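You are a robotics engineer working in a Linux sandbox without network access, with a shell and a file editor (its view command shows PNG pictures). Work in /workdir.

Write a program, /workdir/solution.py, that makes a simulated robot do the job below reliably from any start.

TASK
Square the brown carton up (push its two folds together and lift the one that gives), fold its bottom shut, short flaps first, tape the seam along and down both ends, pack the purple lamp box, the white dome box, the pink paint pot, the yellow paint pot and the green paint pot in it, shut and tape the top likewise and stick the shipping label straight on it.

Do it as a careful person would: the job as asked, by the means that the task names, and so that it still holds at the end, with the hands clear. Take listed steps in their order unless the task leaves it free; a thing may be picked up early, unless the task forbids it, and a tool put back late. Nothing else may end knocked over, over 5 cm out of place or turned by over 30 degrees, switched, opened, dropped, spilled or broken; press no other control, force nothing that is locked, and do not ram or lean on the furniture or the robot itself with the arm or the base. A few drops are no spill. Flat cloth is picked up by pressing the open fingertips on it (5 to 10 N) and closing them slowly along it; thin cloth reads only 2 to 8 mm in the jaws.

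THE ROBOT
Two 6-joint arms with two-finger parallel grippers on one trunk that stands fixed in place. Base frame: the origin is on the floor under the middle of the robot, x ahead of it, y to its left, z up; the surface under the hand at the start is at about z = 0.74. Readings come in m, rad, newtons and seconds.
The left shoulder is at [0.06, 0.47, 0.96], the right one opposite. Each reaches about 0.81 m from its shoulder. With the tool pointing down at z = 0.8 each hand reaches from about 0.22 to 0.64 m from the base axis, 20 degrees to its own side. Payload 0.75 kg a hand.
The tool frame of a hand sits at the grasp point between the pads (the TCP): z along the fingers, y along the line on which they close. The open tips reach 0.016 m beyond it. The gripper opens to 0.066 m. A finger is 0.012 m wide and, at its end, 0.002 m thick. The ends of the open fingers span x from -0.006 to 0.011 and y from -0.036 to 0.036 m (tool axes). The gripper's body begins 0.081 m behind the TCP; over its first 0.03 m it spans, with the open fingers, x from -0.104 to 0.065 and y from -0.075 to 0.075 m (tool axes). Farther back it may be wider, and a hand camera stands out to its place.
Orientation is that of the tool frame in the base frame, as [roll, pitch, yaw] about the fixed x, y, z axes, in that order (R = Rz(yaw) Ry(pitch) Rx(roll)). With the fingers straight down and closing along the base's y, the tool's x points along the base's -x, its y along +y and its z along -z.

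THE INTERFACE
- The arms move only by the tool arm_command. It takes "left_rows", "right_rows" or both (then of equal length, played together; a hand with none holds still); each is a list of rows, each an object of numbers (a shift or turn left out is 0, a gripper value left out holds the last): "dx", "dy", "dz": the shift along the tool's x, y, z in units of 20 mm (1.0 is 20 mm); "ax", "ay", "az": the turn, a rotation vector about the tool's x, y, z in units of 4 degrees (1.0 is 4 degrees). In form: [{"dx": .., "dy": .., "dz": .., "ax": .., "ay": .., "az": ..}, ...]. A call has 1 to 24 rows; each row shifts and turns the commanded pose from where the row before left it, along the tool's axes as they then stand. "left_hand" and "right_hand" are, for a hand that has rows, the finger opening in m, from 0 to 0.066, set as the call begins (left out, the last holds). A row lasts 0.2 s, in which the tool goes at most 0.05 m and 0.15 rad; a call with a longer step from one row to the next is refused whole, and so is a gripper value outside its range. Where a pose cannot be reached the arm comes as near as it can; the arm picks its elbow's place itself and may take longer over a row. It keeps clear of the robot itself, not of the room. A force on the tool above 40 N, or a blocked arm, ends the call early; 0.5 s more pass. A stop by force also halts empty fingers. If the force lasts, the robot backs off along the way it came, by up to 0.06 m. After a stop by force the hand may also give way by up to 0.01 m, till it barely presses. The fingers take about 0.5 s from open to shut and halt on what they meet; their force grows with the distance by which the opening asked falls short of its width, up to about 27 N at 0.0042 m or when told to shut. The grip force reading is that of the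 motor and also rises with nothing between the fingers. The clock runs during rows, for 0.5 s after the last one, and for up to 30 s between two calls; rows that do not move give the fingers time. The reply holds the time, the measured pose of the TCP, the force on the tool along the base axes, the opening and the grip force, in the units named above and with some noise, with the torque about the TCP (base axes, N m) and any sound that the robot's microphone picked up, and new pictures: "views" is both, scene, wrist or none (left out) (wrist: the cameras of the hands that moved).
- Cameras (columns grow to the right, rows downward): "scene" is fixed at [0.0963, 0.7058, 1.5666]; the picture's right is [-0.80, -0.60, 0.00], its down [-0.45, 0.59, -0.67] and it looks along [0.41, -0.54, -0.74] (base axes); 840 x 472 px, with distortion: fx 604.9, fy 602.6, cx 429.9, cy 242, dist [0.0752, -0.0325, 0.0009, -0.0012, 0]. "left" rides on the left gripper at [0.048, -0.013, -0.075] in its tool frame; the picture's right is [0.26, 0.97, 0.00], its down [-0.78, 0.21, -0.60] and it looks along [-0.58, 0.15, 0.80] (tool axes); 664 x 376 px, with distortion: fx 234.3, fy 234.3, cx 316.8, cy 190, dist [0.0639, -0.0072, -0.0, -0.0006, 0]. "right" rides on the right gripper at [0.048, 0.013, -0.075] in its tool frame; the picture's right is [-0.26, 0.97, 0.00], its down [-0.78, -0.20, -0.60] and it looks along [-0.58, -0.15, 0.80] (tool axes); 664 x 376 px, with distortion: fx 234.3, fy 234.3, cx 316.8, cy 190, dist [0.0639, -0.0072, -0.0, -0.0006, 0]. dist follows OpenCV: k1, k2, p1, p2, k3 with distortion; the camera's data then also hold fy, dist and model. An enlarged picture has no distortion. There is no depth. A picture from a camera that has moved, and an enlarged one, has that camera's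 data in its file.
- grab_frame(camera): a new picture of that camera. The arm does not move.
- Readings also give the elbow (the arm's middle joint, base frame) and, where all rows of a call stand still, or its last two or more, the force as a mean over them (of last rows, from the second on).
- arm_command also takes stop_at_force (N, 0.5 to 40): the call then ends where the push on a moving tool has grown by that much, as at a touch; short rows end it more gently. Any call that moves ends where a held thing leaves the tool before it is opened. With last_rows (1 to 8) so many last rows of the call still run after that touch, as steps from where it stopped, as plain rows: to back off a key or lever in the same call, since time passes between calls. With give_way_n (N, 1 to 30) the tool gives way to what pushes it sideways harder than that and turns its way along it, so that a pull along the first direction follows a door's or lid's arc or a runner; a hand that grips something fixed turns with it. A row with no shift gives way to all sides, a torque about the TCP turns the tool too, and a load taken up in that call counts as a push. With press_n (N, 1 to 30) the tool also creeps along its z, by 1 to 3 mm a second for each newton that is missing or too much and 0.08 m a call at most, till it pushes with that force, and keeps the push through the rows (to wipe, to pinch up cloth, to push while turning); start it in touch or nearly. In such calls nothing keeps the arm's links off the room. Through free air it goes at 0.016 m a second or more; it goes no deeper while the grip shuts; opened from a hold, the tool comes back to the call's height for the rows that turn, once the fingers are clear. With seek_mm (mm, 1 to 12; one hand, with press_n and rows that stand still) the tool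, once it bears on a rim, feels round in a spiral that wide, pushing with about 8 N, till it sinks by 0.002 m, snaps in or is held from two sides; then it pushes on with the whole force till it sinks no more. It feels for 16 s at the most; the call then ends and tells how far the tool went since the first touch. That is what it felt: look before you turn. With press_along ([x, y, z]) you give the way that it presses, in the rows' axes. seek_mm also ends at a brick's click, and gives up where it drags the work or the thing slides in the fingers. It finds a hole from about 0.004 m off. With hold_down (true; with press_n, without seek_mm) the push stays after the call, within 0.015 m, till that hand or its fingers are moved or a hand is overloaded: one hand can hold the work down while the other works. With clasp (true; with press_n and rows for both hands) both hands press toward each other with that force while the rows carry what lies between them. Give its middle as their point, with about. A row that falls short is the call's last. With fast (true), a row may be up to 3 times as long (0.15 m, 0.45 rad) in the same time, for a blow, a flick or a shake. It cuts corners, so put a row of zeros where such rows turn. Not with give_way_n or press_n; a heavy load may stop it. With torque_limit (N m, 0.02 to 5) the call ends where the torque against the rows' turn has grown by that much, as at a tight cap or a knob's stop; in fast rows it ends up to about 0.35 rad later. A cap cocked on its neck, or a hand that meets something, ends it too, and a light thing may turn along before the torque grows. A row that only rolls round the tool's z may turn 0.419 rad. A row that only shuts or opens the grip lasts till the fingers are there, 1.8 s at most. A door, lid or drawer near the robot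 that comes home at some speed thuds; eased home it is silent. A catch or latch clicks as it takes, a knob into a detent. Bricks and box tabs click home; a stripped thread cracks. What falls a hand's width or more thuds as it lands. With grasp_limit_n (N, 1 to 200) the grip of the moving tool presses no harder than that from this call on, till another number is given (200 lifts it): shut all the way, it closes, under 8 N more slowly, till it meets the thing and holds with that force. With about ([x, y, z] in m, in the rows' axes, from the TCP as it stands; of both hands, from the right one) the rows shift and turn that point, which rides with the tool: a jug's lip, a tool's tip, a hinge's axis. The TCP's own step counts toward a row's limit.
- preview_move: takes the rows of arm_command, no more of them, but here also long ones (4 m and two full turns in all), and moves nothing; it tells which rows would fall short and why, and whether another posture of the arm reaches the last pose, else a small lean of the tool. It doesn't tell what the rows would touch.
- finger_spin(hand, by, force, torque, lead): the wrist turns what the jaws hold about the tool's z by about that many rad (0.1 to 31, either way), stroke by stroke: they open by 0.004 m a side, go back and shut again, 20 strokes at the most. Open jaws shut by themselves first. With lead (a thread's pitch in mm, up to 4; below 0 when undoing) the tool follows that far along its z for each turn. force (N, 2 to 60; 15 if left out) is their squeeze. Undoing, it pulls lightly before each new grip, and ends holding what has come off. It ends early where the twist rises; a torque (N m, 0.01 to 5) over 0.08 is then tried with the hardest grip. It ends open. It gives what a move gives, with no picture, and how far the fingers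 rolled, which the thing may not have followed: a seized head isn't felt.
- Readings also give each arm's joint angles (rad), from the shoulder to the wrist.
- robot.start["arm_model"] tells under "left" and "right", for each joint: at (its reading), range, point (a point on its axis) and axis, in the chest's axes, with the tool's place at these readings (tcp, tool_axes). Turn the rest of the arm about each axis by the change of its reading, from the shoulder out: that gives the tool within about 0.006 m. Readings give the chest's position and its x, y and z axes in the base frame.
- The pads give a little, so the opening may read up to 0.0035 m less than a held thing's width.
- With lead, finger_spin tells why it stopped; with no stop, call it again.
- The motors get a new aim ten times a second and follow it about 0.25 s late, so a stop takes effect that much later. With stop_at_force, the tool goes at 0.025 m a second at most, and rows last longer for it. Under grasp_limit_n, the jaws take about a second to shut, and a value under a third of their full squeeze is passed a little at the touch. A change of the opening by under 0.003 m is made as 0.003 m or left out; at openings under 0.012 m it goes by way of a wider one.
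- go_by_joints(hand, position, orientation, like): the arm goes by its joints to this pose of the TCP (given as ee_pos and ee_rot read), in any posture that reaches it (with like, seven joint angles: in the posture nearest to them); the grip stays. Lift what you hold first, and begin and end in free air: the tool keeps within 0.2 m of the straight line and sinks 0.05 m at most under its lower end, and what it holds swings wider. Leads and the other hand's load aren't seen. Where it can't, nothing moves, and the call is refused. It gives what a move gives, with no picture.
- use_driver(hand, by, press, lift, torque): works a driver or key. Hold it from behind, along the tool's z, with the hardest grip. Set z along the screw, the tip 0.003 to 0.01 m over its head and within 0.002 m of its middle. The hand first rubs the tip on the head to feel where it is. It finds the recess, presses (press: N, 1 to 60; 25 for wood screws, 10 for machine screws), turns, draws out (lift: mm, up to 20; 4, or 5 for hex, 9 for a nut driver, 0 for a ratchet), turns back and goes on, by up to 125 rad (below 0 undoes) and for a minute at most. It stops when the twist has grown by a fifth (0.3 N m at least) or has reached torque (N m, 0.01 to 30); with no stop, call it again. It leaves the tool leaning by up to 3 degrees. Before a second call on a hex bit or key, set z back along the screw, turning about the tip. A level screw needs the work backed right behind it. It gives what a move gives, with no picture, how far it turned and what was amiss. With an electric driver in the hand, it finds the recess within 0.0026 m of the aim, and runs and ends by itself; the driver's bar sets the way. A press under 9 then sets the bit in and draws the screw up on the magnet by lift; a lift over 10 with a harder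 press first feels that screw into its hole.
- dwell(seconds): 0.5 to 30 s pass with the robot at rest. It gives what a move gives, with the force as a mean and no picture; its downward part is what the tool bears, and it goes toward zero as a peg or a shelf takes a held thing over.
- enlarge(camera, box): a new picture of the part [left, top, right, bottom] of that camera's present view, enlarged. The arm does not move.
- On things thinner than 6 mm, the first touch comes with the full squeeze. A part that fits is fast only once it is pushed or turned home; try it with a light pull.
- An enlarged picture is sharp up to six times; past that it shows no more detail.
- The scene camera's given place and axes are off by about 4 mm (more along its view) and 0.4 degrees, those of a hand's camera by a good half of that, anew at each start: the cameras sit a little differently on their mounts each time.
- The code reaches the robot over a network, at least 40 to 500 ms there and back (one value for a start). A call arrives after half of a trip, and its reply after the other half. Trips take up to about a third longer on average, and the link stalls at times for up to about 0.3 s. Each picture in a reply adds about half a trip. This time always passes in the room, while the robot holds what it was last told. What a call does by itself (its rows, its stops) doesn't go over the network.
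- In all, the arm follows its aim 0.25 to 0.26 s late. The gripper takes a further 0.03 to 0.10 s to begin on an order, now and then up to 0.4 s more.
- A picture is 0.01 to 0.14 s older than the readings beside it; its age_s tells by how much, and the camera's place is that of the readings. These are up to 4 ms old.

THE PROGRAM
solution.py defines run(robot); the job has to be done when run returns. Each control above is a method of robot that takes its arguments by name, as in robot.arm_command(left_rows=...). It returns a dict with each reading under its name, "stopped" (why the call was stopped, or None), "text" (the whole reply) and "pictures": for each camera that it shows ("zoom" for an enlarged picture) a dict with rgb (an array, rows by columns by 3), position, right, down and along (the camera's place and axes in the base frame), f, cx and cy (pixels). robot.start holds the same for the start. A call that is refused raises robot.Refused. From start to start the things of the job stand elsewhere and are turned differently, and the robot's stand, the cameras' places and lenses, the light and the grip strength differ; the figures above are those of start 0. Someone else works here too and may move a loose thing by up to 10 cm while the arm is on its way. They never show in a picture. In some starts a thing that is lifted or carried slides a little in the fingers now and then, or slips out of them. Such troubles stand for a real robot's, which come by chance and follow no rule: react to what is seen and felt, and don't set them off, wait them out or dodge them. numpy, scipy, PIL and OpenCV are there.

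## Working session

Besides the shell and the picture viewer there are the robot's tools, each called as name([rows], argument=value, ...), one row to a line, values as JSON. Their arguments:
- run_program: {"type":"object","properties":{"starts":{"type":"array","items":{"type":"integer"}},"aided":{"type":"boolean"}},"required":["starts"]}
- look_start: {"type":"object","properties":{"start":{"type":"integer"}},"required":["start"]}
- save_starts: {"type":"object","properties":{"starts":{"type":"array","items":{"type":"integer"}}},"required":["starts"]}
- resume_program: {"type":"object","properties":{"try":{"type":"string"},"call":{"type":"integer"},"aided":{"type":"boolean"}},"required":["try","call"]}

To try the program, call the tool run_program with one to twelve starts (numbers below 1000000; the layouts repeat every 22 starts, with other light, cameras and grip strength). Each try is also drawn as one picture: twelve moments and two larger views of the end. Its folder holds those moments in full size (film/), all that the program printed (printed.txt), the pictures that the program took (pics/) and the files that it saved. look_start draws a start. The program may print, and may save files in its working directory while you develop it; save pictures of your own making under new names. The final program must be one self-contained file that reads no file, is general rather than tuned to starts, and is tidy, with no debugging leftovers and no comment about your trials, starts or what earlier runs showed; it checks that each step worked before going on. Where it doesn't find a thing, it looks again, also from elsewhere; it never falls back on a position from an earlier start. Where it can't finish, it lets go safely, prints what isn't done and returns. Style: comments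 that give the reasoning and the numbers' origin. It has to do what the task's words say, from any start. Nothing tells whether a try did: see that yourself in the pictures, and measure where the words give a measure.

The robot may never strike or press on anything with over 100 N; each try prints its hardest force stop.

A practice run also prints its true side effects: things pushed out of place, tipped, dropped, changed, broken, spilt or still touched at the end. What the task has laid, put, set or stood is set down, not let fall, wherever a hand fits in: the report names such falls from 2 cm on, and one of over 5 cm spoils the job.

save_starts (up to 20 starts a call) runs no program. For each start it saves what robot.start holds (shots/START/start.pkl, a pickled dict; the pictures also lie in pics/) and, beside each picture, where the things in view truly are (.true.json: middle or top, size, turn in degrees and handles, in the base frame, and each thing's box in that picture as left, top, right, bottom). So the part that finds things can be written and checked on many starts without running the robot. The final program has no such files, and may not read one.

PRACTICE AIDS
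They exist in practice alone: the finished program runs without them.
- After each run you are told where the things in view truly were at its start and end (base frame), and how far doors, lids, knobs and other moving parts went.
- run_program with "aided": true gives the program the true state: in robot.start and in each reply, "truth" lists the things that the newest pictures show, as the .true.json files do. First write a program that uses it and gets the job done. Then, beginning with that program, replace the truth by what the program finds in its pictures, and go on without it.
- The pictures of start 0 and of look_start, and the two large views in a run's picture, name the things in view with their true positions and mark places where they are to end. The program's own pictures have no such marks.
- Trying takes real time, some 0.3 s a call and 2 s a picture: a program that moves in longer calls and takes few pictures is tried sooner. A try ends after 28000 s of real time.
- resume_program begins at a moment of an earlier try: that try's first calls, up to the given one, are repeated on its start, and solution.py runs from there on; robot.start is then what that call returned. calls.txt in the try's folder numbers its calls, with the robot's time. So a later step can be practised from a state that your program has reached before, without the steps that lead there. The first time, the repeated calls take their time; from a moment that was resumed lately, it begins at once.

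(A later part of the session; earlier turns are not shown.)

View /workdir/runs/089_start24/film.png

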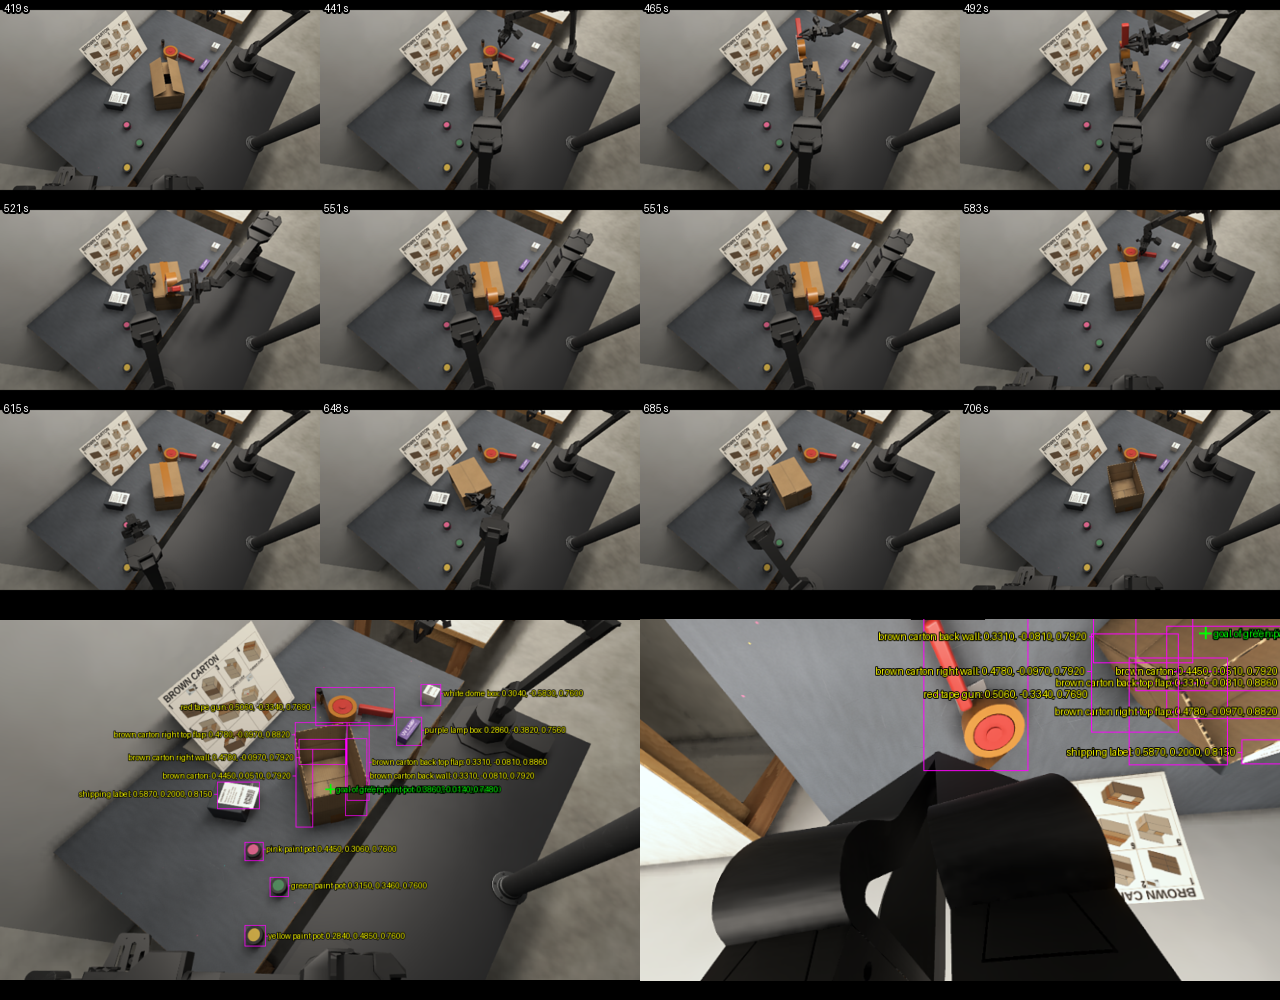

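```bash
cd /workdir; cat src/j_turn.py; cat src/f_see.py
```

```text
# ------------------------------------------------------- turning the carton

class Turning(Squaring):

    def station(self, end):
        """The carton as it stands to be worked on, that end up: slantwise, which keeps both wrists off their stops."""
        y, yaw = (-0.03, 132) if end < 0 else (-0.01, 138)
        return upright_carton(max(0.39, self.edge + 0.1), y, np.radians(yaw), end)

    def press_on(self, hand, face, places, opening, force, clear_of, height, carton, loose=False):
        """Press a hand on the best of these places of a level face; if open, it straddles the face's x axis."""
        arm = self.arms[hand]
        lean, roll = grid(np.arange(-50, 51, 10), [0, 180])
        R = face.R @ (turn(Y, lean) @ DOWN @ turn(Z, roll) if opening else leanings(40, 10, 30))
        place, which = grid(np.arange(len(places)), np.arange(len(R)))
        poses = touching(face(np.array(places)[place]), -Z, R[which], opening)
        to_carton = self.gaps(hand, carton.slabs(), opening, tips=3)
        to_rest = self.gaps(hand, self.obstacles(hand, ["carton"], other_arm=False) + clear_of, opening)
        i, (above, on), cost = best_track(arm, stack([poses.shifted(Z * height), poses]),
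                                          lambda q, k: crowding(to_rest(q)) + crowding(to_carton(q), 0, 0.004),
                                          4 * (1 + poses.R[:, 2, 2]) + 0.2 * place)
        log("hold", cost, places[place[i]], face.R.T @ poses.R[i][:, 2], on)
        self.go(hand, above, opening)
        if loose:
            self.confirm_carton()
        self.move(**{hand: forward(hand, on)}, speed=0.05)
        self.move(**{hand: arm.pressing(on, -Z * force)}, speed=0.03, hold=1)
        self.carton = carton
        log("pressed", hand, np.round((self.at(hand).p - forward(hand, on).p) * 1000, 1))
        if abs(self.at(hand).p[2] - forward(hand, on).p[2]) > 0.015:
            raise Trouble(f"the {hand} hand did not come to rest on the carton")

    def hold_down(self, hand, places, opening, force, clear_of, height, loose=True):
        """Hold the upper flaps shut."""
        shut = self.carton.folded({(wall, self.carton.end_up): 90 for wall in WALLS})
        self.press_on(hand, self.carton.deck, places, opening, force, clear_of, height, shut, loose)

    def let_go(self, hand):
        """Lift a hand straight off what it presses on."""
        self.move(**{hand: self.at(hand).shifted(Z * 0.03)}, speed=0.05)

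    @staticmethod
    def turning_way(carton, goal, haste, count=13):
        """Poses of the carton's middle as it is turned over its long axis and swung to the goal."""
        a, b = carton.middle, goal.middle
        swing = np.degrees(np.arctan2(np.cross(a.R[:, 0], b.R[:, 0])[2], a.R[:, 0] @ b.R[:, 0]))
        pitch = np.degrees(rotvec(a.R.T @ turn(Z, -swing) @ b.R)[0])
        corners = a.inv()(np.concatenate([slab.corners() for slab in carton.slabs()]))
        # An open tube shears shut if its long axis dips by a few degrees; the other way it stays square.
        raised = 0 if carton.shut else 8
        way = []
        for t in np.linspace(0, 1, count):
            R = turn(Z, swing * t ** haste) @ a.R @ turn(X, pitch * t)
            R = turn(np.cross(R[:, 0], Z), raised * np.sin(np.pi * t)) @ R
            p = a.p + (b.p - a.p) * t
            way.append(Pose((p[0], p[1], TABLE + 0.02 - (corners @ R[2]).min()), R))
        return [a] + way + [b]

    def plan_turn(self, hand, carton, flap, grips, ready, price, goal, opening, pushed=()):
        """The cost and a hand's track, by the best of these grips on a flap, to turn the carton to the goal."""
        held, off = (carton.middle.inv() * carton.flap(*flap)[0] * poses for poses in (grips, ready))
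        room = self.obstacles(hand, ["carton"], other_arm=False)
        on_way = self.gaps(hand, room, opening)
        before, after = (self.gaps(hand, room + [s for s in c.slabs() if s.name not in (flap, *pushed)], opening)
                         for c in (carton, goal))
        found = [(np.inf, None)]
        for haste in (1, 0.5, 2):
            way = self.turning_way(carton, goal, haste)
            sweep = Shape.of(*[placed(pose * carton.middle.inv(), carton.slabs()) for pose in way])
            gap = sweep.gaps(Shape.of(room[1:])).min()
            steps = [carton.middle * off] + [pose * held for pose in way] + [goal.middle * off]
            gaps = [before] * 2 + [on_way] * (len(steps) - 4) + [after] * 2
            try:
                i, track, cost = best_track(self.arms[hand], stack(steps), lambda q, k: crowding(gaps[k](q)), price + crowding(gap))
                found.append((cost, track))
                log("  turn", hand, flap, round(cost, 2), haste, grips[i].p, grips[i].R[:, 2])
            except Trouble:
                pass
        return min(found, key=lambda f: f[0])

    def pinches(self, hand):
        """The 4 mm board reads about 2.4 mm in the jaws."""
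        if not 0.001 < self.opening(hand) < 0.012:
            raise Trouble(f"the {hand} hand has no hold of the flap")

    def turn_carton(self, hand, track, goal):
        """Carry the pinched carton along a track and set it down."""
        arm, poses = self.arms[hand], [forward(hand, q) for q in track]
        self.note("pinched")
        self.pinches(hand)
        arm.weight = (1.5, poses[1].inv()(self.carton.middle.p))
        self.move(**{hand: poses[2:-2]}, speed=0.1, spin=25)
        self.note("turned")
        log("pinch", self.opening(hand))
        arm.weight = (0.0, TIP)
        self.pinches(hand)
        self.move(**{hand: poses[-2].shifted(-0.001 * Z)}, speed=0.04)
        self.note("down")
        self.carton = goal

    def plan_stand(self, carton, end):
        """The best way to pinch the lying carton's upper flap and stand it at the station, that end up."""
        wall, goal = max(LONG_WALLS, key=lambda name: carton.wall(name)[0].p[2]), self.station(end)
        along, slant, roll = grid([-0.03, -0.015, 0, 0.015, 0.03], np.arange(-60, 61, 10), [0, 180])
        grips = tip_at(np.outer(along, X) + Z * (FLAP - 0.028), turn(Y, slant) @ DOWN @ turn(Z, roll))
        price = 20 * np.abs(along) + (slant / 60) ** 2
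        return min([(*self.plan_turn(hand, carton, (wall, end), grips, grips.shifted(Z * 0.05), price, goal, 0.04), hand, goal) for hand in HANDS],
                   key=lambda f: f[0])

    def stand_up(self, end):
        if self.carton.stands and self.carton.end_up == end:
            return
        if self.carton.opened < 85 and not self.carton.shut:
            self.square()
        cost, track, hand, goal = self.plan_stand(self.carton, end)
        log("stand", hand, cost)
        if track is None:
            raise Trouble("there is no room to stand the carton up")
        self.go(hand, track[0], 0.04)
        self.confirm_carton()
        self.move(**{hand: forward(hand, track[1])}, speed=0.08)
        self.grip(hand, 0.0)
        self.turn_carton(hand, track, goal)
        self.grip(hand, 0.04)
        self.move(**{hand: forward(hand, track[-1])}, speed=0.1)

    def plan_lay(self):
        """The best way to pinch a long flap of the upturned carton by its side edge and lay the carton on its side."""
        carton, found = self.carton, []
        depth, radius, slant, roll = grid([0.018, 0.024], [0.04, 0.048, 0.056], np.arange(15, 36, 4), [0, 180])
        for hand in HANDS:
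            beside = max(SHORT_WALLS, key=lambda name: -SENSE[hand] * carton.wall(name)[0].p[1])
            for wall in LONG_WALLS:
                flap, half = carton.folded({(wall, 1): 0}).flap(wall, 1)
                side = np.sign(flap.inv()(carton.wall(beside)[0].p)[0])
                grips = tip_at(np.c_[side * (half - depth), 0 * depth, radius], turn(Y, -side * (90 - slant)) @ turn(Z, roll))
                lying = axes_zy(flap.R[:, 1] * [-1, -1, 0], -Z) @ flap.R.T @ carton.pose.R
                for x, swing in zip(*grid(carton.middle.p[0] + vec(0.03, 0.08), [-40, -20, 0, 20, 40])):
                    middle = Pose((x, -0.01, TABLE + WIDE / 2 + BOARD), turn(Z, swing) @ lying)
                    goal = Carton(middle * carton.middle.inv() * carton.pose, carton.opened, carton.flaps)
                    cost, track = self.plan_turn(hand, carton, (wall, 1), grips, grips * Pose(-Z * 0.048),
                                                 3 - 40 * depth - 30 * radius, goal, 0.026, [(beside, 1)])
                    if track is not None:
                        found.append((cost + self.plan_stand(goal, 1)[0], track, hand, goal))
                        log("lay", hand, wall, x, swing, round(cost, 2), round(found[-1][0], 2))
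        if not found:
            raise Trouble("there is no room to lay the carton down")
        return min(found, key=lambda f: f[0])

    def lay_down(self):
        if not self.carton.stands:
            return
        cost, track, hand, goal = self.plan_lay()
        log("lay down", hand, cost)
        other = OTHER[hand]
        self.go(hand, track[0], 0.026)
        self.hold_down(other, [(x, 0, 0) for x in (0, -0.03, 0.03)], 0.0, 20, self.sweep(hand, track[:2], 0.026), 0.04)
        self.move(**{hand: forward(hand, track[1])}, speed=0.04)
        self.note("in")
        self.grip(hand, 0.0)
        self.let_go(other)
        self.park(other)
        self.turn_carton(hand, track, goal)
        # The short flap wedges the inner finger, which would drag the carton along as it draws out.
        wall = max((goal.wall(name)[0] for name in LONG_WALLS), key=lambda frame: frame.p[2])
        face = wall * Pose(-Y * BOARD / 2, turn(X, 90))
        self.press_on(other, face, [(x, 0, 0) for x in (0, -0.04, 0.04)], 0.0, 12, self.sweep(hand, track[-2:], 0.026), 0.04, goal)
        self.grip(hand, 0.012)
        self.move(**{hand: forward(hand, track[-1])}, speed=0.06)
        self.let_go(other)


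# ---------------------------------------------------------- finding things
# A thing is known by the colour and the outline of its top. Sizes (mm) are measured on pictures.

SIZES = {"lamp": (105, 36, 32), "dome": (52, 52, 40), "pink": (46, 46, 40), "yellow": (46, 46, 40),
         "green": (46, 46, 40), "label": (76, 114, 0)}
HEIGHTS = {"gun": 0.029, "label": 0.075, **{name: SIZES[name][2] / 2000 for name in ("lamp", "dome", "pink", "yellow", "green")}}
SYMMETRY = {"lamp": 180, "dome": 90, "pink": 10, "yellow": 10, "green": 10, "label": 180, "gun": 360}
# Hue (degrees), how far it may be off, and the least saturation. The other things are white.
COLOURS = {"pink": (-23, 14, 0.3), "yellow": (48, 9, 0.42), "green": (136, 25, 0.24), "lamp": (270, 22, 0.16), "gun": (2, 9, 0.25)}


def rectangle(x, y, top, drop):
    """An outline as rows of point, outward direction and the depth of the side below it."""
    rows = []
    for out in (X, Y, -X, -Y):
        along = np.cross(Z, out)
        half = vec(np.ptp(x), np.ptp(y), 0) / 2000
        length = abs(along @ half) - 0.004
        for t in np.linspace(-length, length, int(length / 0.004) + 3):
            rows.append(np.r_[vec(np.mean(x), np.mean(y), top) / 1000 + out * half + along * t, out, drop / 1000])
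    return np.array(rows)


def circle(x, y, top, radius, angles=np.arange(0, 360, 15)):
    out = turn(Z, angles) @ X
    return np.c_[(vec(x, y, top) + out * radius) / 1000, out, np.zeros(len(out))]


OUTLINES = {name: rectangle((-a / 2, a / 2), (-b / 2, b / 2), c / 2, c) for name, (a, b, c) in SIZES.items()}
OUTLINES.update({pot: circle(0, 0, 20, 16.5) for pot in ("pink", "yellow", "green")})
OUTLINES["gun"] = np.r_[rectangle((-153, -23.5), (-28.5, -6), 16, 42), circle(35, 9.3, 26, 35.5)]
ANCHORS = {"gun": vec(-0.088, -0.017, 0)}        # the gun's coloured patch is its handle


def likeness(view, name):
    """A picture that steps up by about 1 from the surroundings to a thing's colour."""
    rgb = cv2.GaussianBlur(view.rgb.astype(np.float32) / 255, (0, 0), 0.7)
    if name not in COLOURS:
        return np.log(np.maximum(rgb.min(2), 0.2)) / 0.4
    hue, spread, least = COLOURS[name]
    h, s, v = cv2.split(cv2.cvtColor(rgb, cv2.COLOR_RGB2HSV))
    near = (spread - np.abs((h - hue + 180) % 360 - 180)) / 4
    return 1.5 * np.clip(np.min([near + 0.5, (s - least) / 0.16 + 0.5, (v - 0.18) / 0.1], axis=0), 0, 1)


def patches(view, name, image, height):
    """The middles of the patches in a picture that could be this thing, with its middle at that height."""
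    top, found = height + OUTLINES[name][0, 2], []
    area = 0.003 if name == "gun" else np.prod(np.ptp(OUTLINES[name][:, :2], axis=0))
    for level in [0.7] if name in COLOURS else np.log([0.8, 0.62, 0.48]) / 0.4:
        mask = cv2.morphologyEx((image > level).astype(np.uint8), cv2.MORPH_OPEN, np.ones((2, 2)))
        for contour in cv2.findContours(mask, cv2.RETR_EXTERNAL, cv2.CHAIN_APPROX_SIMPLE)[0]:
            hull = cv2.convexHull(contour)[:, 0]
            if len(hull) > 3 and (view.rays(hull)[:, 2] < -0.1).all():
                (x, y), sides, _ = cv2.minAreaRect(view.at_height(hull, top)[:, :2].astype(np.float32))
                if (0.3 < np.prod(sides) / area < 4 and 0.19 < x < 0.8 and abs(y) < 0.8
                        and all(np.hypot(x - p[0], y - p[1]) > 0.01 for p in found)):
                    found.append(vec(x, y, height))
    return found


def contrast(view, images, outline, poses, width):
    """For each pose, how much of the outline has a likeness just within it and not just without."""
    points, out = poses[:, None](outline[:, :3]), apply(poses.R[:, None], outline[:, 3:6])
    # A side that faces the camera may have the colour too, so there the thing ends at the side's foot.
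    faced = ((view.pose.p - points) * out).sum(-1) > 0
    inner, outer = (view.project(p.reshape(-1, 3)) for p in (
        points - out * width, points + out * width - Z * (faced * outline[:, 6])[..., None]))
    steps = np.max([view.sample(image, inner) - view.sample(image, outer) for image in images], axis=0).reshape(faced.shape)
    # A fifth of the outline may be off the picture at no loss.
    return np.nansum(np.tanh(steps), axis=1) / np.maximum(np.isfinite(steps).sum(1), 0.8 * len(outline))


def fit_thing(view, images, name, middle):
    """The pose near this middle at which the thing's outline fits best, and how well (0 to 1)."""
    outline, anchor = OUTLINES[name], ANCHORS.get(name, np.zeros(3))
    pixel = np.linalg.norm(middle - view.pose.p) / view.focal[0]
    yaw, yaws = 0.0, np.arange(0, SYMMETRY[name], 6.0) if SYMMETRY[name] > 10 else np.zeros(1)
    for step in (0.005, 0.002, 0.001, 0.0005):
        dx, dy, turns = grid(np.arange(-3, 4) * step, np.arange(-3, 4) * step, yaw + yaws)
        poses = Pose(middle + np.c_[dx, dy, 0 * dx], turn(Z, turns))
        best = contrast(view, images, outline, poses * Pose(-anchor), max(step, pixel)).argmax()
        middle, yaw, yaws = poses.p[best], turns[best], np.arange(-3, 4) * step * 300 * (len(yaws) > 1)
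    if name == "label":
        yaw = yaw % 180 - 180         # its free end, along its -y, is the one toward the robot
    pose = Pose(middle, turn(Z, yaw)) * Pose(-anchor)
    return contrast(view, images, outline, pose[None], max(0.002, 1.5 * pixel))[0], pose


def find_thing(name, views, last=None):
    """The thing's pose from the view that shows it best, or None. It is likelier to be near its last pose."""
    best, height = (0.5, None), last.p[2] if last else TABLE + HEIGHTS[name]
    for view in views:
        image = likeness(view, name)
        fits = [fit_thing(view, [image], name, middle) for middle in patches(view, name, image, height)]
        if last:
            fits.append(fit_thing(view, [image], name, last(ANCHORS.get(name, np.zeros(3)))))
        if last and name in COLOURS and max(fit for fit, _ in fits) < 0.75:
            # Glare bleaches a glossy top, so where the thing was, white may stand in for its colour.
            fit, pose = fit_thing(view, [image, likeness(view, "white")], name, last(ANCHORS.get(name, np.zeros(3))))
            fits.append((fit - 0.15, pose))
        for fit, pose in fits:
            best = max(best, (fit - (last.gap(pose)[0] if last else 0), pose), key=lambda found: found[0])
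    if last and best[1]:
        alike = best[1] * Pose(R=turn(Z, np.arange(0, 360, SYMMETRY[name])))
        return alike[np.argmax(alike.R[:, :, 0] @ last.R[:, 0])]
    return best[1]


def find_notice(views):
    """The foot of the instruction sheet that stands at the back of the table: 420 mm of white edge."""
    edge = np.array([(0, y, 0, -1, 0, 0, 0) for y in np.linspace(-0.205, 0.205, 30)])
    x, y, yaw = grid(np.arange(0.55, 0.95, 0.005), np.arange(-0.2, 0.21, 0.02), np.arange(-20, 21, 2))
    poses = Pose(np.c_[x, y, 0 * x + TABLE], turn(Z, yaw))
    fits = np.max([contrast(view, [likeness(view, "white")], edge, poses, 0.005) for view in views], axis=0)
    return poses[fits.argmax()] if fits.max() > 0.5 else None


# ------------------------------------------------------- finding the carton

class Silhouette:
    """A view's card-coloured pixels, redrawn as a small picture without distortion round a point."""
    SIZE, FIELD = 256, 0.3            # pixels, and metres to either side of that point

    def __init__(self, view, middle, backdrop, covers, things):
        """backdrop is a view of the same camera with the carton painted out.

        covers are boxes that may hide card, and things are boxes that may also look like it."""
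        self.eye = Pose(view.pose.p, axes_zy(middle - view.pose.p, -Z))
        self.focal = self.SIZE / 2 * np.linalg.norm(middle - view.pose.p) / self.FIELD
        self.card, lit = self.redraw(view)
        front = [slab for slab in covers + things if np.linalg.norm(slab.pose.p - self.eye.p) < np.linalg.norm(middle - self.eye.p) + 0.15]
        hidden, alike = (cv2.dilate(mask, np.ones((5, 5))) for mask in (
            self.draw(front), np.maximum(self.draw(things), np.minimum(2 * self.redraw(backdrop)[0], 1))))
        # Brown proves nothing in front of wood or tape; its lack proves nothing in deep shade or behind something.
        self.known = self.card * (1 - alike) + (1 - self.card) * cv2.erode(lit, np.ones((3, 3))) * (1 - hidden)

    def redraw(self, view):
        """How brown and how well lit each pixel is, from 0 to 1."""
        row, column = grid(*[(np.arange(self.SIZE) - self.SIZE / 2) / self.focal] * 2)
        uv = view.project(self.eye(np.c_[column, row, 0 * row + 1])).reshape(self.SIZE, self.SIZE, 2).astype(np.float32)
        layers = np.dstack([(brownness(view.rgb) - 0.25) / 0.4, (view.rgb.max(2) - 45.0) / 20]).clip(0, 1).astype(np.float32)
        return cv2.split(cv2.remap(cv2.GaussianBlur(layers, (0, 0), 0.4 * view.focal[0] / self.focal), uv, None, cv2.INTER_LINEAR))

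    def draw(self, slabs, fine=3):
        picture = np.zeros((self.SIZE * fine,) * 2, np.uint8)
        for corners in self.eye.inv()(np.array([slab.corners() for slab in slabs]).reshape(-1, 8, 3)):
            if corners[:, 2].min() > 0.02:
                uv = (corners[:, :2] / corners[:, 2:] * self.focal + self.SIZE / 2 + 0.5) * fine - 0.5
                cv2.fillConvexPoly(picture, cv2.convexHull(np.rint(uv * 16).astype(np.int32)), 255, cv2.LINE_8, 4)
        return cv2.resize(picture, (self.SIZE,) * 2, interpolation=cv2.INTER_AREA).astype(np.float32) / 255

    def misfit(self, slabs, blur):
        difference = cv2.GaussianBlur(((self.draw(slabs) - self.card) * self.known).astype(np.float32), (0, 0), blur)
        return difference[::int(blur), ::int(blur)].ravel() * int(blur)

    def disagreement(self, carton):
        """The area where the carton is drawn on no card, or card is left over beside it, as a share of its own."""
        drawn = self.draw(carton.slabs())
        near = cv2.dilate(drawn, np.ones((21, 21))) * self.known
        return (np.abs(drawn - self.card) * near).sum() / ((drawn * np.maximum(self.known, 0.4)).sum() + 1)


def fit_carton(carton, silhouette):
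    """Slide, turn and shear the carton, and swing its long upper flaps, till it covers just the card in the picture."""
    def varied(x):
        pose = carton.pose.turned(Z, x[2], carton.middle.p).shifted((x[0] / 1000, x[1] / 1000, 0))
        return Carton(pose, carton.opened + x[3] * shears, carton.flaps).folded(
            {flap: carton.flaps[flap] + angle for flap, angle in zip(free, x[4:])})

    def misfit(x, blur):
        return silhouette.misfit(varied(x).slabs(), blur)

    free = [(wall, carton.end_up) for wall in LONG_WALLS if carton.stands and carton.flaps[wall, carton.end_up] != 90]
    shears = carton.opened > FLAT and not carton.shut
    x, steps = np.zeros(4 + len(free)), np.r_[2, 2, 0.8, 1, [2] * len(free)]
    stiffness = np.r_[0.001, 0.001, 0.003, 0.1, [0.02] * len(free)]       # a weak pull toward what is expected
    for blur in (12, 12, 8, 8, 5, 0, 3, 3, 1.5, 1.5):
        if not blur:
            # A flap that is far from where it should be gives no slope to follow, so each is tried all round.
            for k, flap in enumerate(free, 4):
                tries = np.r_[x[k], np.arange(-70, 100, 15) - carton.flaps[flap]]
                x[k] = min(tries, key=lambda a: np.sum(misfit(np.r_[x[:k], a, x[k + 1:]], 3) ** 2) + stiffness[k] * a * a)
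            continue
        now = misfit(x, blur)
        slopes = np.array([misfit(x + step, blur) - misfit(x - step, blur) for step in np.diag(steps)]) / (2 * steps[:, None])
        held = stiffness + (np.arange(len(x)) > 2) * 100 * (blur > 5)
        x -= np.linalg.solve(slopes @ slopes.T + np.diag(held), slopes @ now + stiffness * x)
    return varied(x)


def seek_carton(carton, silhouette):
    """Guesses for a carton that is not as it was left: tipped a quarter turn, swung, sheared and slid."""
    guesses, score = [], (2 * silhouette.card - 1) * silhouette.known
    for tip, yaw, opened in zip(*grid([0, -90, 90], np.arange(-60, 61, 20), [SQUARE] if carton.shut else [FLAT, 20, 45, 70, 90, 110])):
        guess = Carton(Pose(R=turn(Z, yaw) @ carton.pose.R @ turn(X, tip)), opened, carton.flaps)
        if not carton.shut and max(guess.pose.R[2, 1], -guess.pose.R[2, 2]) < 0.7:
            continue                  # an open tube looks the same either way up
        lowest = min(slab.corners()[:, 2].min() for slab in guess.slabs())
        guess.pose = guess.pose.shifted((carton.middle.p - guess.middle.p) * [1, 1, 0] + Z * (TABLE - lowest))
        match = cv2.matchTemplate(np.pad(score, 56), silhouette.draw(guess.slabs()), cv2.TM_CCORR)
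        row, column = np.array(np.unravel_index(match.argmax(), match.shape)) - 56
        ray = silhouette.eye.R @ vec(column, row, silhouette.focal)
        spot = silhouette.eye.p + ray * (carton.middle.p - silhouette.eye.p)[2] / ray[2]
        guess.pose = guess.pose.shifted(spot - carton.middle.p)
        guesses.append((match.max(), guess))
    return [guess for _, guess in sorted(guesses, key=lambda found: -found[0])[:6]]
```

```bash
cd /workdir; cat src/e_plan.py | sed -n 1,220p; sed -n 1,40p src/d_calib.py
```

```text
# --------------------------------------------------------------- clearance
# The robot keeps clear of nothing in the room, so every motion is first tried on a model in which
# the arms and the things are sets of boxes.

def block(x, y, z, pose=Pose(), name=""):
    """A box from its ranges, in mm, along the axes of a frame."""
    ranges = np.array([x, y, z]) / 1000
    return Slab(pose * Pose(ranges.mean(1)), (ranges[:, 1] - ranges[:, 0]) / 2, name)


# Measured on pictures of the arms. The links are numbered as links() returns them.
BODY = [(0, block((-35, 35), (-50, 50), (0, 300))), (0, block((-25, 90), (-50, 50), (265, 335))),
        (1, block((-28, 28), (-50, 50), (-30, 60))), (1, block((-22, 22), (-24, 24), (60, 200))),
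        (2, block((-30, 30), (-42, 42), (-110, 25))),
        (3, block((-42, 42), (-42, 42), (-232, -145))), (3, block((-38, 27), (-38, 38), (-145, -100))),
        (3, block((-19, 21), (-77, 77), (-105, -72))),           # the fingers' rail
        (3, block((-112, -60), (-27, 27), (-142, -93))), (3, block((-62, -35), (-18, 18), (-150, -110))),
        (3, block((20, 63), (-26, 26), (-95, -68)))]             # the two cameras and their stalk
# A finger in slices from its tip back: the range along the tool's x, the thickness, the range along z.
FINGER = [((-2, 11), 3, (11, 16)), ((-4, 12), 6, (3, 11)), ((-8, 15), 10, (-7, 3)), ((-12, 18), 14, (-18, -7)),
          ((-16, 21), 19, (-30, -18)), ((-21, 25), 25, (-45, -30)), ((-27, 29), 33, (-72, -45))]
ROOM = [block((190, 1200), (-900, 900), (600, 740), name="table"),
        block((-300, 195), (-700, 700), (600, 832), name="platform")]


class Shape:
    """Boxes through the moments of a motion: centres and axes by moment and box, and half sizes."""

    def __init__(self, p, R, half):
        self.p, self.R, self.half = p, R, half

    @staticmethod
    def of(*moments):
        return Shape(np.array([[s.pose.p for s in slabs] for slabs in moments]),
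                     np.array([[s.pose.R for s in slabs] for slabs in moments]),
                     np.array([s.half for s in moments[0]]))

    @staticmethod
    def arm(hand, q, opening, load=(), tips=0):
        """An arm with what it carries, less the first `tips` slices of its fingers."""
        parts = BODY + [(3, slab) for slab in load]
        for x, thick, z in FINGER[tips:]:
            parts += [(3, block(x, sorted((k * opening * 500, k * (opening * 500 + thick))), z)) for k in (-1, 1)]
        origins, axes = links(hand, np.atleast_2d(q))
        link, local = [i for i, _ in parts], Shape.of([slab for _, slab in parts])
        axes = axes[:, link]
        return Shape(origins[:, link] + (axes @ local.p[0, :, :, None])[..., 0], axes @ local.R, local.half)

    def only(self, boxes):
        return Shape(self.p[:, boxes], self.R[:, boxes], self.half[boxes])

    def during(self, moments):
        return Shape(self.p[moments], self.R[moments], self.half) if len(self.p) > 1 else self

    def gaps(self, other, most=0.05):
        """For each moment the least gap to another shape: below zero where they overlap."""
        count, batch = max(len(self.p), len(other.p)), 1 + 100000 // (len(self.half) * len(other.half))
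        if count > batch:             # in batches, to spare memory
            return np.concatenate([self.during(slice(i, i + batch)).gaps(other.during(slice(i, i + batch)), most)
                                   for i in range(0, count, batch)])
        pa, Ra, pb, Rb = (np.broadcast_to(v, (count,) + v.shape[1:]) for v in (self.p, self.R, other.p, other.R))
        # Only pairs whose one box comes near the ball round the other are worked out in full.
        local = pa[:, None] @ Rb - (pb[:, :, None] @ Rb)
        outside = np.maximum(np.abs(local) - other.half[:, None], 0)
        k, j, i = np.nonzero((outside * outside).sum(-1) < (most + np.linalg.norm(self.half, axis=1)) ** 2)
        a, b = self.half[i], other.half[j]
        M = np.swapaxes(Ra[k, i], 1, 2) @ Rb[k, j]
        t = ((pb[k, j] - pa[k, i])[:, None] @ Ra[k, i])[:, 0]
        A, u, v = np.abs(M), [1, 2, 0], [2, 0, 1]
        # Two boxes are apart by the widest gap along a face's normal or across two edges.
        faces = np.maximum(np.abs(t) - a - (A @ b[..., None])[..., 0],
                           np.abs(t[:, None] @ M)[:, 0] - b - (a[:, None] @ A)[:, 0])
        edges = (np.abs(t[:, v, None] * M[:, u] - t[:, u, None] * M[:, v])
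                 - a[:, u, None] * A[:, v] - a[:, v, None] * A[:, u]
                 - b[:, None, u] * A[:, :, v] - b[:, None, v] * A[:, :, u] - 1e-5) / np.sqrt(np.maximum(1 - M * M, 1e-9))
        least = np.full(count, most)
        np.minimum.at(least, k, np.maximum(faces.max(1), edges.max((1, 2))))
        return least


def self_gaps(shape):
    """Gaps between a hand (past its wrist) and its own upper arm."""
    return shape.only(slice(7, None)).gaps(shape.only(slice(0, 3)))


def between(a, b, step=0.04):
    """Joint angles from a to b, close enough that no part of the arm moves more than about 2 cm."""
    count = int(np.abs((b - a) * [1, 1, 0.8, 0.45, 0.45, 0.3]).max() / step) + 2
    return np.linspace(a, b, count)


def strain(arm, q):
    """A cost for postures near the joints' stops, near full stretch or with the wrist straight."""
    read = q - arm.offset
    room = np.min([(read - JOINT_MIN).min(-1), (JOINT_MAX - read).min(-1),
                   0.5 * (read[..., 2] - 0.25), np.abs(read[..., 4]) + 0.05], axis=0)
    return np.where(room > 0.1, 3 * np.maximum(1 - room / 0.45, 0) ** 2, np.inf)


def crowding(gap, least=0.004, ample=0.022):
    """A cost for coming close to things."""
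    return np.where(gap > least, 8 * np.maximum(1 - (gap - least) / (ample - least), 0) ** 2, np.inf)


def all_tracks(arm, poses, cost, price=0.0, near=None):
    """For each run of poses (by candidate and step) its joint track and its cost.

    cost(q, step) prices postures; a run costs its own price and that of its dearest step."""
    q = inverse(arm.hand, poses.p, poses.R)
    count, q = q.shape[1], q.reshape(-1, *q.shape[2:])
    total = strain(arm, q).max(1) + np.resize(price, len(q))
    total[np.abs(np.diff(q, axis=1)).max((1, 2), initial=0) > 0.9] = np.inf
    if near is not None:
        total += 0.1 * np.nan_to_num(np.linalg.norm(q[:, 0] - near, axis=1))
    crowded = np.zeros(len(q))
    for step in range(q.shape[1]):
        alive = np.nonzero(np.isfinite(total + crowded))[0]
        if len(alive):
            crowded[alive] = np.maximum(crowded[alive], cost(q[alive, step], step))
    # Each run was tried with the wrist bent either way.
    better = np.argmin((total + crowded).reshape(2, count), 0) * count + np.arange(count)
    return q[better], (total + crowded)[better]


def best_track(arm, poses, cost, price=0.0, near=None):
    """The index, joint track and cost of the cheapest of these runs."""
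    tracks, costs = all_tracks(arm, poses, cost, price, near)
    best = np.argmin(costs)
    if not np.isfinite(costs[best]):
        raise Trouble(f"the {arm.hand} hand finds no room")
    return best, tracks[best], costs[best]


def best_chain(arm, stages, keep=2500):
    """The cheapest smooth track that takes one of the poses of each stage, and its dearest step.

    A stage is an array of poses, their prices and a function that prices postures."""
    layers = []
    for poses, price, cost in stages:
        q = inverse(arm.hand, poses.p, poses.R).reshape(-1, 6)
        own = strain(arm, q) + np.resize(price, len(q))
        alive = np.isfinite(own)
        q, own = q[alive], own[alive] + (cost(q[alive]) if alive.any() else 0)
        kept = np.argsort(own)[:min(keep, np.isfinite(own).sum())]
        if len(kept) == 0:
            raise Trouble(f"the {arm.hand} hand finds no room")
        q, own, total, source = q[kept], own[kept], own[kept], None
        if layers:
            leap = cdist(q, layers[-1][0], "sqeuclidean")
            ways = layers[-1][2] + np.where((leap < 0.8) & (np.outer(q[:, 4], layers[-1][0][:, 4]) > 0), 6 * leap, np.inf)
            total, source = own + ways.min(1), ways.argmin(1)
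        layers.append((q, own, total, source))
    best, track, dearest = np.argmin(layers[-1][2]), [], 0
    if not np.isfinite(layers[-1][2][best]):
        raise Trouble(f"the {arm.hand} hand finds no smooth way")
    for q, own, _, source in layers[::-1]:
        track.insert(0, q[best])
        dearest, best = max(dearest, own[best]), None if source is None else source[best]
    return np.array(track), dearest


RANDOM = np.random.default_rng(0)


def route(arm, goal, gaps, plain=True):
    """Joint angles to go by on a clear way to the goal; gaps(q) tells the clearance of postures."""
    start = arm.q
    ends, bends = gaps(np.array([start, goal])), np.sign([arm.bend(start), arm.bend(goal)])

    def completed(stops):
        """Where the wrist has to pass straight, it does so in a leg of its own."""
        way = []
        for a, b in zip([start] + stops, stops + [goal]):
            if arm.bend(a) * arm.bend(b) < 0:
                straight = a + (b - a) * arm.bend(a) / (a[4] - b[4])
                way += [straight + np.eye(6)[4] * 0.25 * np.sign(arm.bend(end)) for end in (a, b)]
            way.append(b)
        return way

    def shortfall(way):
        """How far the way comes within 25 mm of things; near its ends it may be as close as they are."""
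        q = np.concatenate([between(a, b) for a, b in zip([start] + way, way)])
        far, clear = [np.abs(q - end).max(1) for end in (start, goal)], gaps(q)
        wanted, least = (np.minimum(most, np.min([gap - 0.002 + slope * d for gap, d in zip(ends, far)], axis=0))
                         for most, slope in ((0.025, 0.06), (0.008, 0.01)))
        return np.max(wanted - clear) + 0.015 * np.any(clear < least - 0.001)

    def usable(q):
        return arm.slack(q) > 0.1 and (bends * arm.bend(q)).max() > 0.3

    def above(q):
        """No further stop, or one straight above this end of the way."""
        raised = [nearest_posture(arm.hand, forward(arm.hand, q).shifted(Z * up), q) for up in (0.05, 0.1, 0.16)]
        return [[]] + [[up] for up in raised if up is not None and usable(up) and np.abs(up - q).max() < 0.9]

    def detours(spread):
        for shares in [[0.5], [0.15, 0.85]] * 50:
            head, tail = stops[RANDOM.integers(len(stops))]
            a, b = (head or [start])[0], (tail or [goal])[0]
            # Ways round things mostly lead over them, with the upper arm leaning back.
            shift = (RANDOM.normal(size=6) * [0.6, 0.5, 0.6, 0.8, 0.8, 0.5] - [0, 0.5, 0.3, 0, 0, 0]) * spread
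            vias = [a + (b - a) * t + shift + RANDOM.normal(size=6) * 0.25 * spread for t in shares]
            if all(map(usable, vias)) and gaps(np.array(vias)).min() > 0.03:
                yield head + vias + tail

    best, stops = (np.inf, None), [(head, tail) for head in above(start) for tail in above(goal)]
    for spread in (0, 0.1, 0.25, 0.4, 0.6, 0.8, 1.0, 0.5, 0.7)[not plain:]:
        if best[0] <= 0 or (best[0] < 0.008 and spread > 0.5):
            break
        ways = map(completed, detours(spread) if spread else [head + tail for head, tail in stops])
        for way in sorted(ways, key=lambda way: np.linalg.norm(np.diff([start] + way, axis=0), axis=1).sum())[:25]:
            best = min(best, (shortfall(way), way), key=lambda tried: tried[0])
            if best[0] <= 0:
                break
    if best[0] > 0.015:
        raise Trouble(f"no clear way was found for the {arm.hand} arm")
    log("route", round(best[0], 3), len(best[1])) if best[0] > 0.004 else None
    return best[1]


# --------------------------------------------------------- self-calibration
# The joints read up to 7 degrees off, which puts a fingertip 25 mm from where it is believed. The
# errors are constant through a run, so they can be found from a few pictures of a known shape:
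# the flat carton's outline.

def flat_outline():
    """Points round the flat carton's upper face, and the outward direction at each, in its frame."""
    points, outward = [], []
    slabs = {slab.name: slab for slab in Carton(Pose()).slabs()}
    for (wall, end), slab in slabs.items():
        if wall not in ("back", "left"):
            continue
        hx, hy, hz = slab.half
        fold = 1 if wall == "back" else -1            # which end of this wall is a fold of the outline
        edges = [((fold * hx, -hy, 0.004 - hz), (fold * hx, -hy, hz - 0.004), fold * X)] if end == 0 else [
            ((fold * end * hx, -hy, 0.004 - hz), (fold * end * hx, -hy, hz - 0.004), fold * end * X),
            ((0.004 - hx, -hy, hz), (hx - 0.004, -hy, hz), Z)]
        for a, b, out in edges:
            count = int(np.linalg.norm(np.subtract(a, b)) / 0.006)
            points += list(slab.pose(np.linspace(a, b, count)))
            outward += [slab.pose.R @ out] * count
    return np.array(points), np.array(outward)


def find_flat_carton(view):
    """Slide a rectangle of the flat carton's size over a plan of the card-coloured pixels."""
    cell, x_range, y_range = 0.005, (0.1, 0.8), (-0.5, 0.5)
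    plan, _ = view.plan(card_mask(view.rgb).astype(np.float32), TABLE + 0.012, x_range, y_range, cell)
    offsets = np.arange(-54, 55) * cell
    u, v = np.meshgrid(offsets, offsets, indexing="ij")
    best = (-1, 0, 0, 0)
    for yaw in np.radians(np.arange(-60, 61, 3)):
        along, across = np.abs(v * np.cos(yaw) - u * np.sin(yaw)), np.abs(u * np.cos(yaw) + v * np.sin(yaw))
        inner = (along < 0.205) & (across < 0.135)
        rim = (along < 0.225) & (across < 0.155) & ~inner
        score = cv2.filter2D(plan, -1, ((inner - 1.5 * rim) / inner.sum()).astype(np.float32), borderType=cv2.BORDER_CONSTANT)
        i, j = np.unravel_index(score.argmax(), score.shape)
        best = max(best, (score[i, j], x_range[0] + i * cell, y_range[0] + j * cell, yaw))
```

```bash
cd /workdir; grep -n -A14 "^def viewing" src/d_calib.py; for r in 084_start30 084_start31 081_start11 084_start29; do echo "## $r"; awk '/^===/{s=$2" "$3} /^lags/{print s,$0}' runs/$r/log.txt | cut -c1-80; done; sed -n 1,203p dev/dv.py | grep -n "def " 
```

```text
71:def viewing(hand, p, target, roll=0):
72-    """The tool's pose at p with the target in a clear part of the hand camera's picture."""
73-    sight = unit(target - p)
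74-    # The fingers leave the picture clear about 20 degrees off their own direction.
75-    return Pose(p, turn(sight, -SENSE[hand] * roll) @ axes_zx(sight, (SHOULDER[hand] - p) * [1, 1, 0] - Z * 0.2) @ turn(Y, 20))
76-
77-
78-def calibration_postures(arm, middle):
79-    """Postures that show the carton to the hand's camera, with the wrist bent and rolled differently."""
80-    side, found = -SENSE[arm.hand], []
81-    for x, y, z, roll in ((0.30, 0.20, 1.08, 0), (0.50, 0.22, 1.02, 40), (0.48, 0.30, 0.93, -10),
82-                          (0.40, 0.14, 1.00, -50), (0.30, 0.16, 0.94, 20), (0.30, 0.32, 1.00, 70)):
83-        found += postures(arm.hand, viewing(arm.hand, vec(x, side * y + 0.5 * middle[1], z), middle, roll))[:1]
84-    return [q for q in found if arm.slack(q) > 0.1 and q[4] > 0.15]
85-
## 084_start30
2 fold_short_flaps lags [6.5 7.1] [0. 0.]
2 fold_short_flaps lags [ 1.2 -3.1] [3.9 4.3]
3 fold_long_flaps lags [6.4 7.4] [0. 0.]
7 splay lags [8.6 7. ] [0. 0.]
13 fold_short_flaps lags [16.1  8.3] [0. 0.]
13 fold_short_flaps lags [14.3 -1.7] [9.7 5. ]
13 fold_short_flaps lags [14.3 -1.6] [14.  4.]
## 084_start31
2 fold_short_flaps lags [5.  7.5] [0. 0.]
2 fold_short_flaps lags [-0.8  1.5] [3.  4.5]
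3 fold_long_flaps lags [7.8 7. ] [0. 0.]
7 splay lags [8.2 7.8] [0. 0.]
13 fold_short_flaps lags [8.6 6.6] [0. 0.]
13 fold_short_flaps lags [-3.4  0.9] [5.2 4. ]
14 fold_long_flaps lags [6.7 6.1] [0. 0.]
## 081_start11
2 fold_short_flaps lags [5.8 7.8] [0. 0.]
2 fold_short_flaps lags [ 1.7 -1.6] [5.8 7.8]
3 fold_long_flaps lags [7.6 6.1] [0. 0.]
7 splay lags [7.2 7.9] [0. 0.]
13 fold_short_flaps lags [11.   9.5] [0. 0.]
13 fold_short_flaps lags [-5.  -6.6] [11.   9.5]
14 fold_long_flaps lags [7.9 5.8] [0. 0.]
## 084_start29
2 fold_short_flaps lags [5.7 6.6] [0. 0.]
2 fold_short_flaps lags [ 1.9 -0.2] [3.4 4. ]
3 fold_long_flaps lags [8.1 7. ] [0. 0.]
7 splay lags [15.4  6.9] [0. 0.]
7 splay lags [-0.  -3.3] [0. 0.]
5:def log(*a):
10:    def __init__(s,robot,state=None):
21:    def set_bias(s):
23:    def call(s,name,**a):
31:    def save(s,name):
34:    def rep(s,tag='',hands=HANDS):
40:    def car(s,tag=''):
48:    def true_carton(s):
54:def loadview(path):
56:def show(ims,cols=2,scale=1.0,out='/workdir/v/m1.png'):
61:def dots(im,uv,col=(0,255,0),r=1):
65:def tipped(p,R,tip=(0.004,0,0.016)): return Pose(np.array(p,float)-R@np.array(tip,float),R)
66:def snap(g,c=(0.47,0.03,0.83),r=(0.2,0.27,0.12)): return g.look('scene',Slab(Pose(c),r).corners())
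67:def gunlog(g,tag=''):
72:def touch(point,R,push,opening=0.0,depth=0.0):
76:def tcarton(g):
80:def parts(g):
82:def reach(hand,*poses):
84:def swing(hand,a,b,point,n=12,arc=0.0):
95:def settle(g,hand,n=2):
99:def drawshape(im,view,shape,k=0,col=(0,255,0)):
108:def things_from_truth(g):
111:def carton_from_truth(g):
128:def _see(g,*a,**k):
131:def _saw(g,view,sil,c):
139:def _sawt(g,name,seen):
143:def _note(g,tag): g.rep(tag); g.car()
145:def roll(g,tag):
151:def gq(g,x,z,pitch,ang=0,f=0,near=None):
154:def rolls(g,stops,speed=0.03,spin=15,hold=1):
163:def gunsweep(g,stops):
170:def guarded(f):
172:    def run(robot):
176:def truth_of(g,k):
179:def _sawr(g,name,seen):
183:def _held(g,hand,name,tag):
187:def _trouble(g,e):
192:def work(g,first=0,last=99):
196:def droop(g,tag=''):
200:def old_backdrop(g,d):
```

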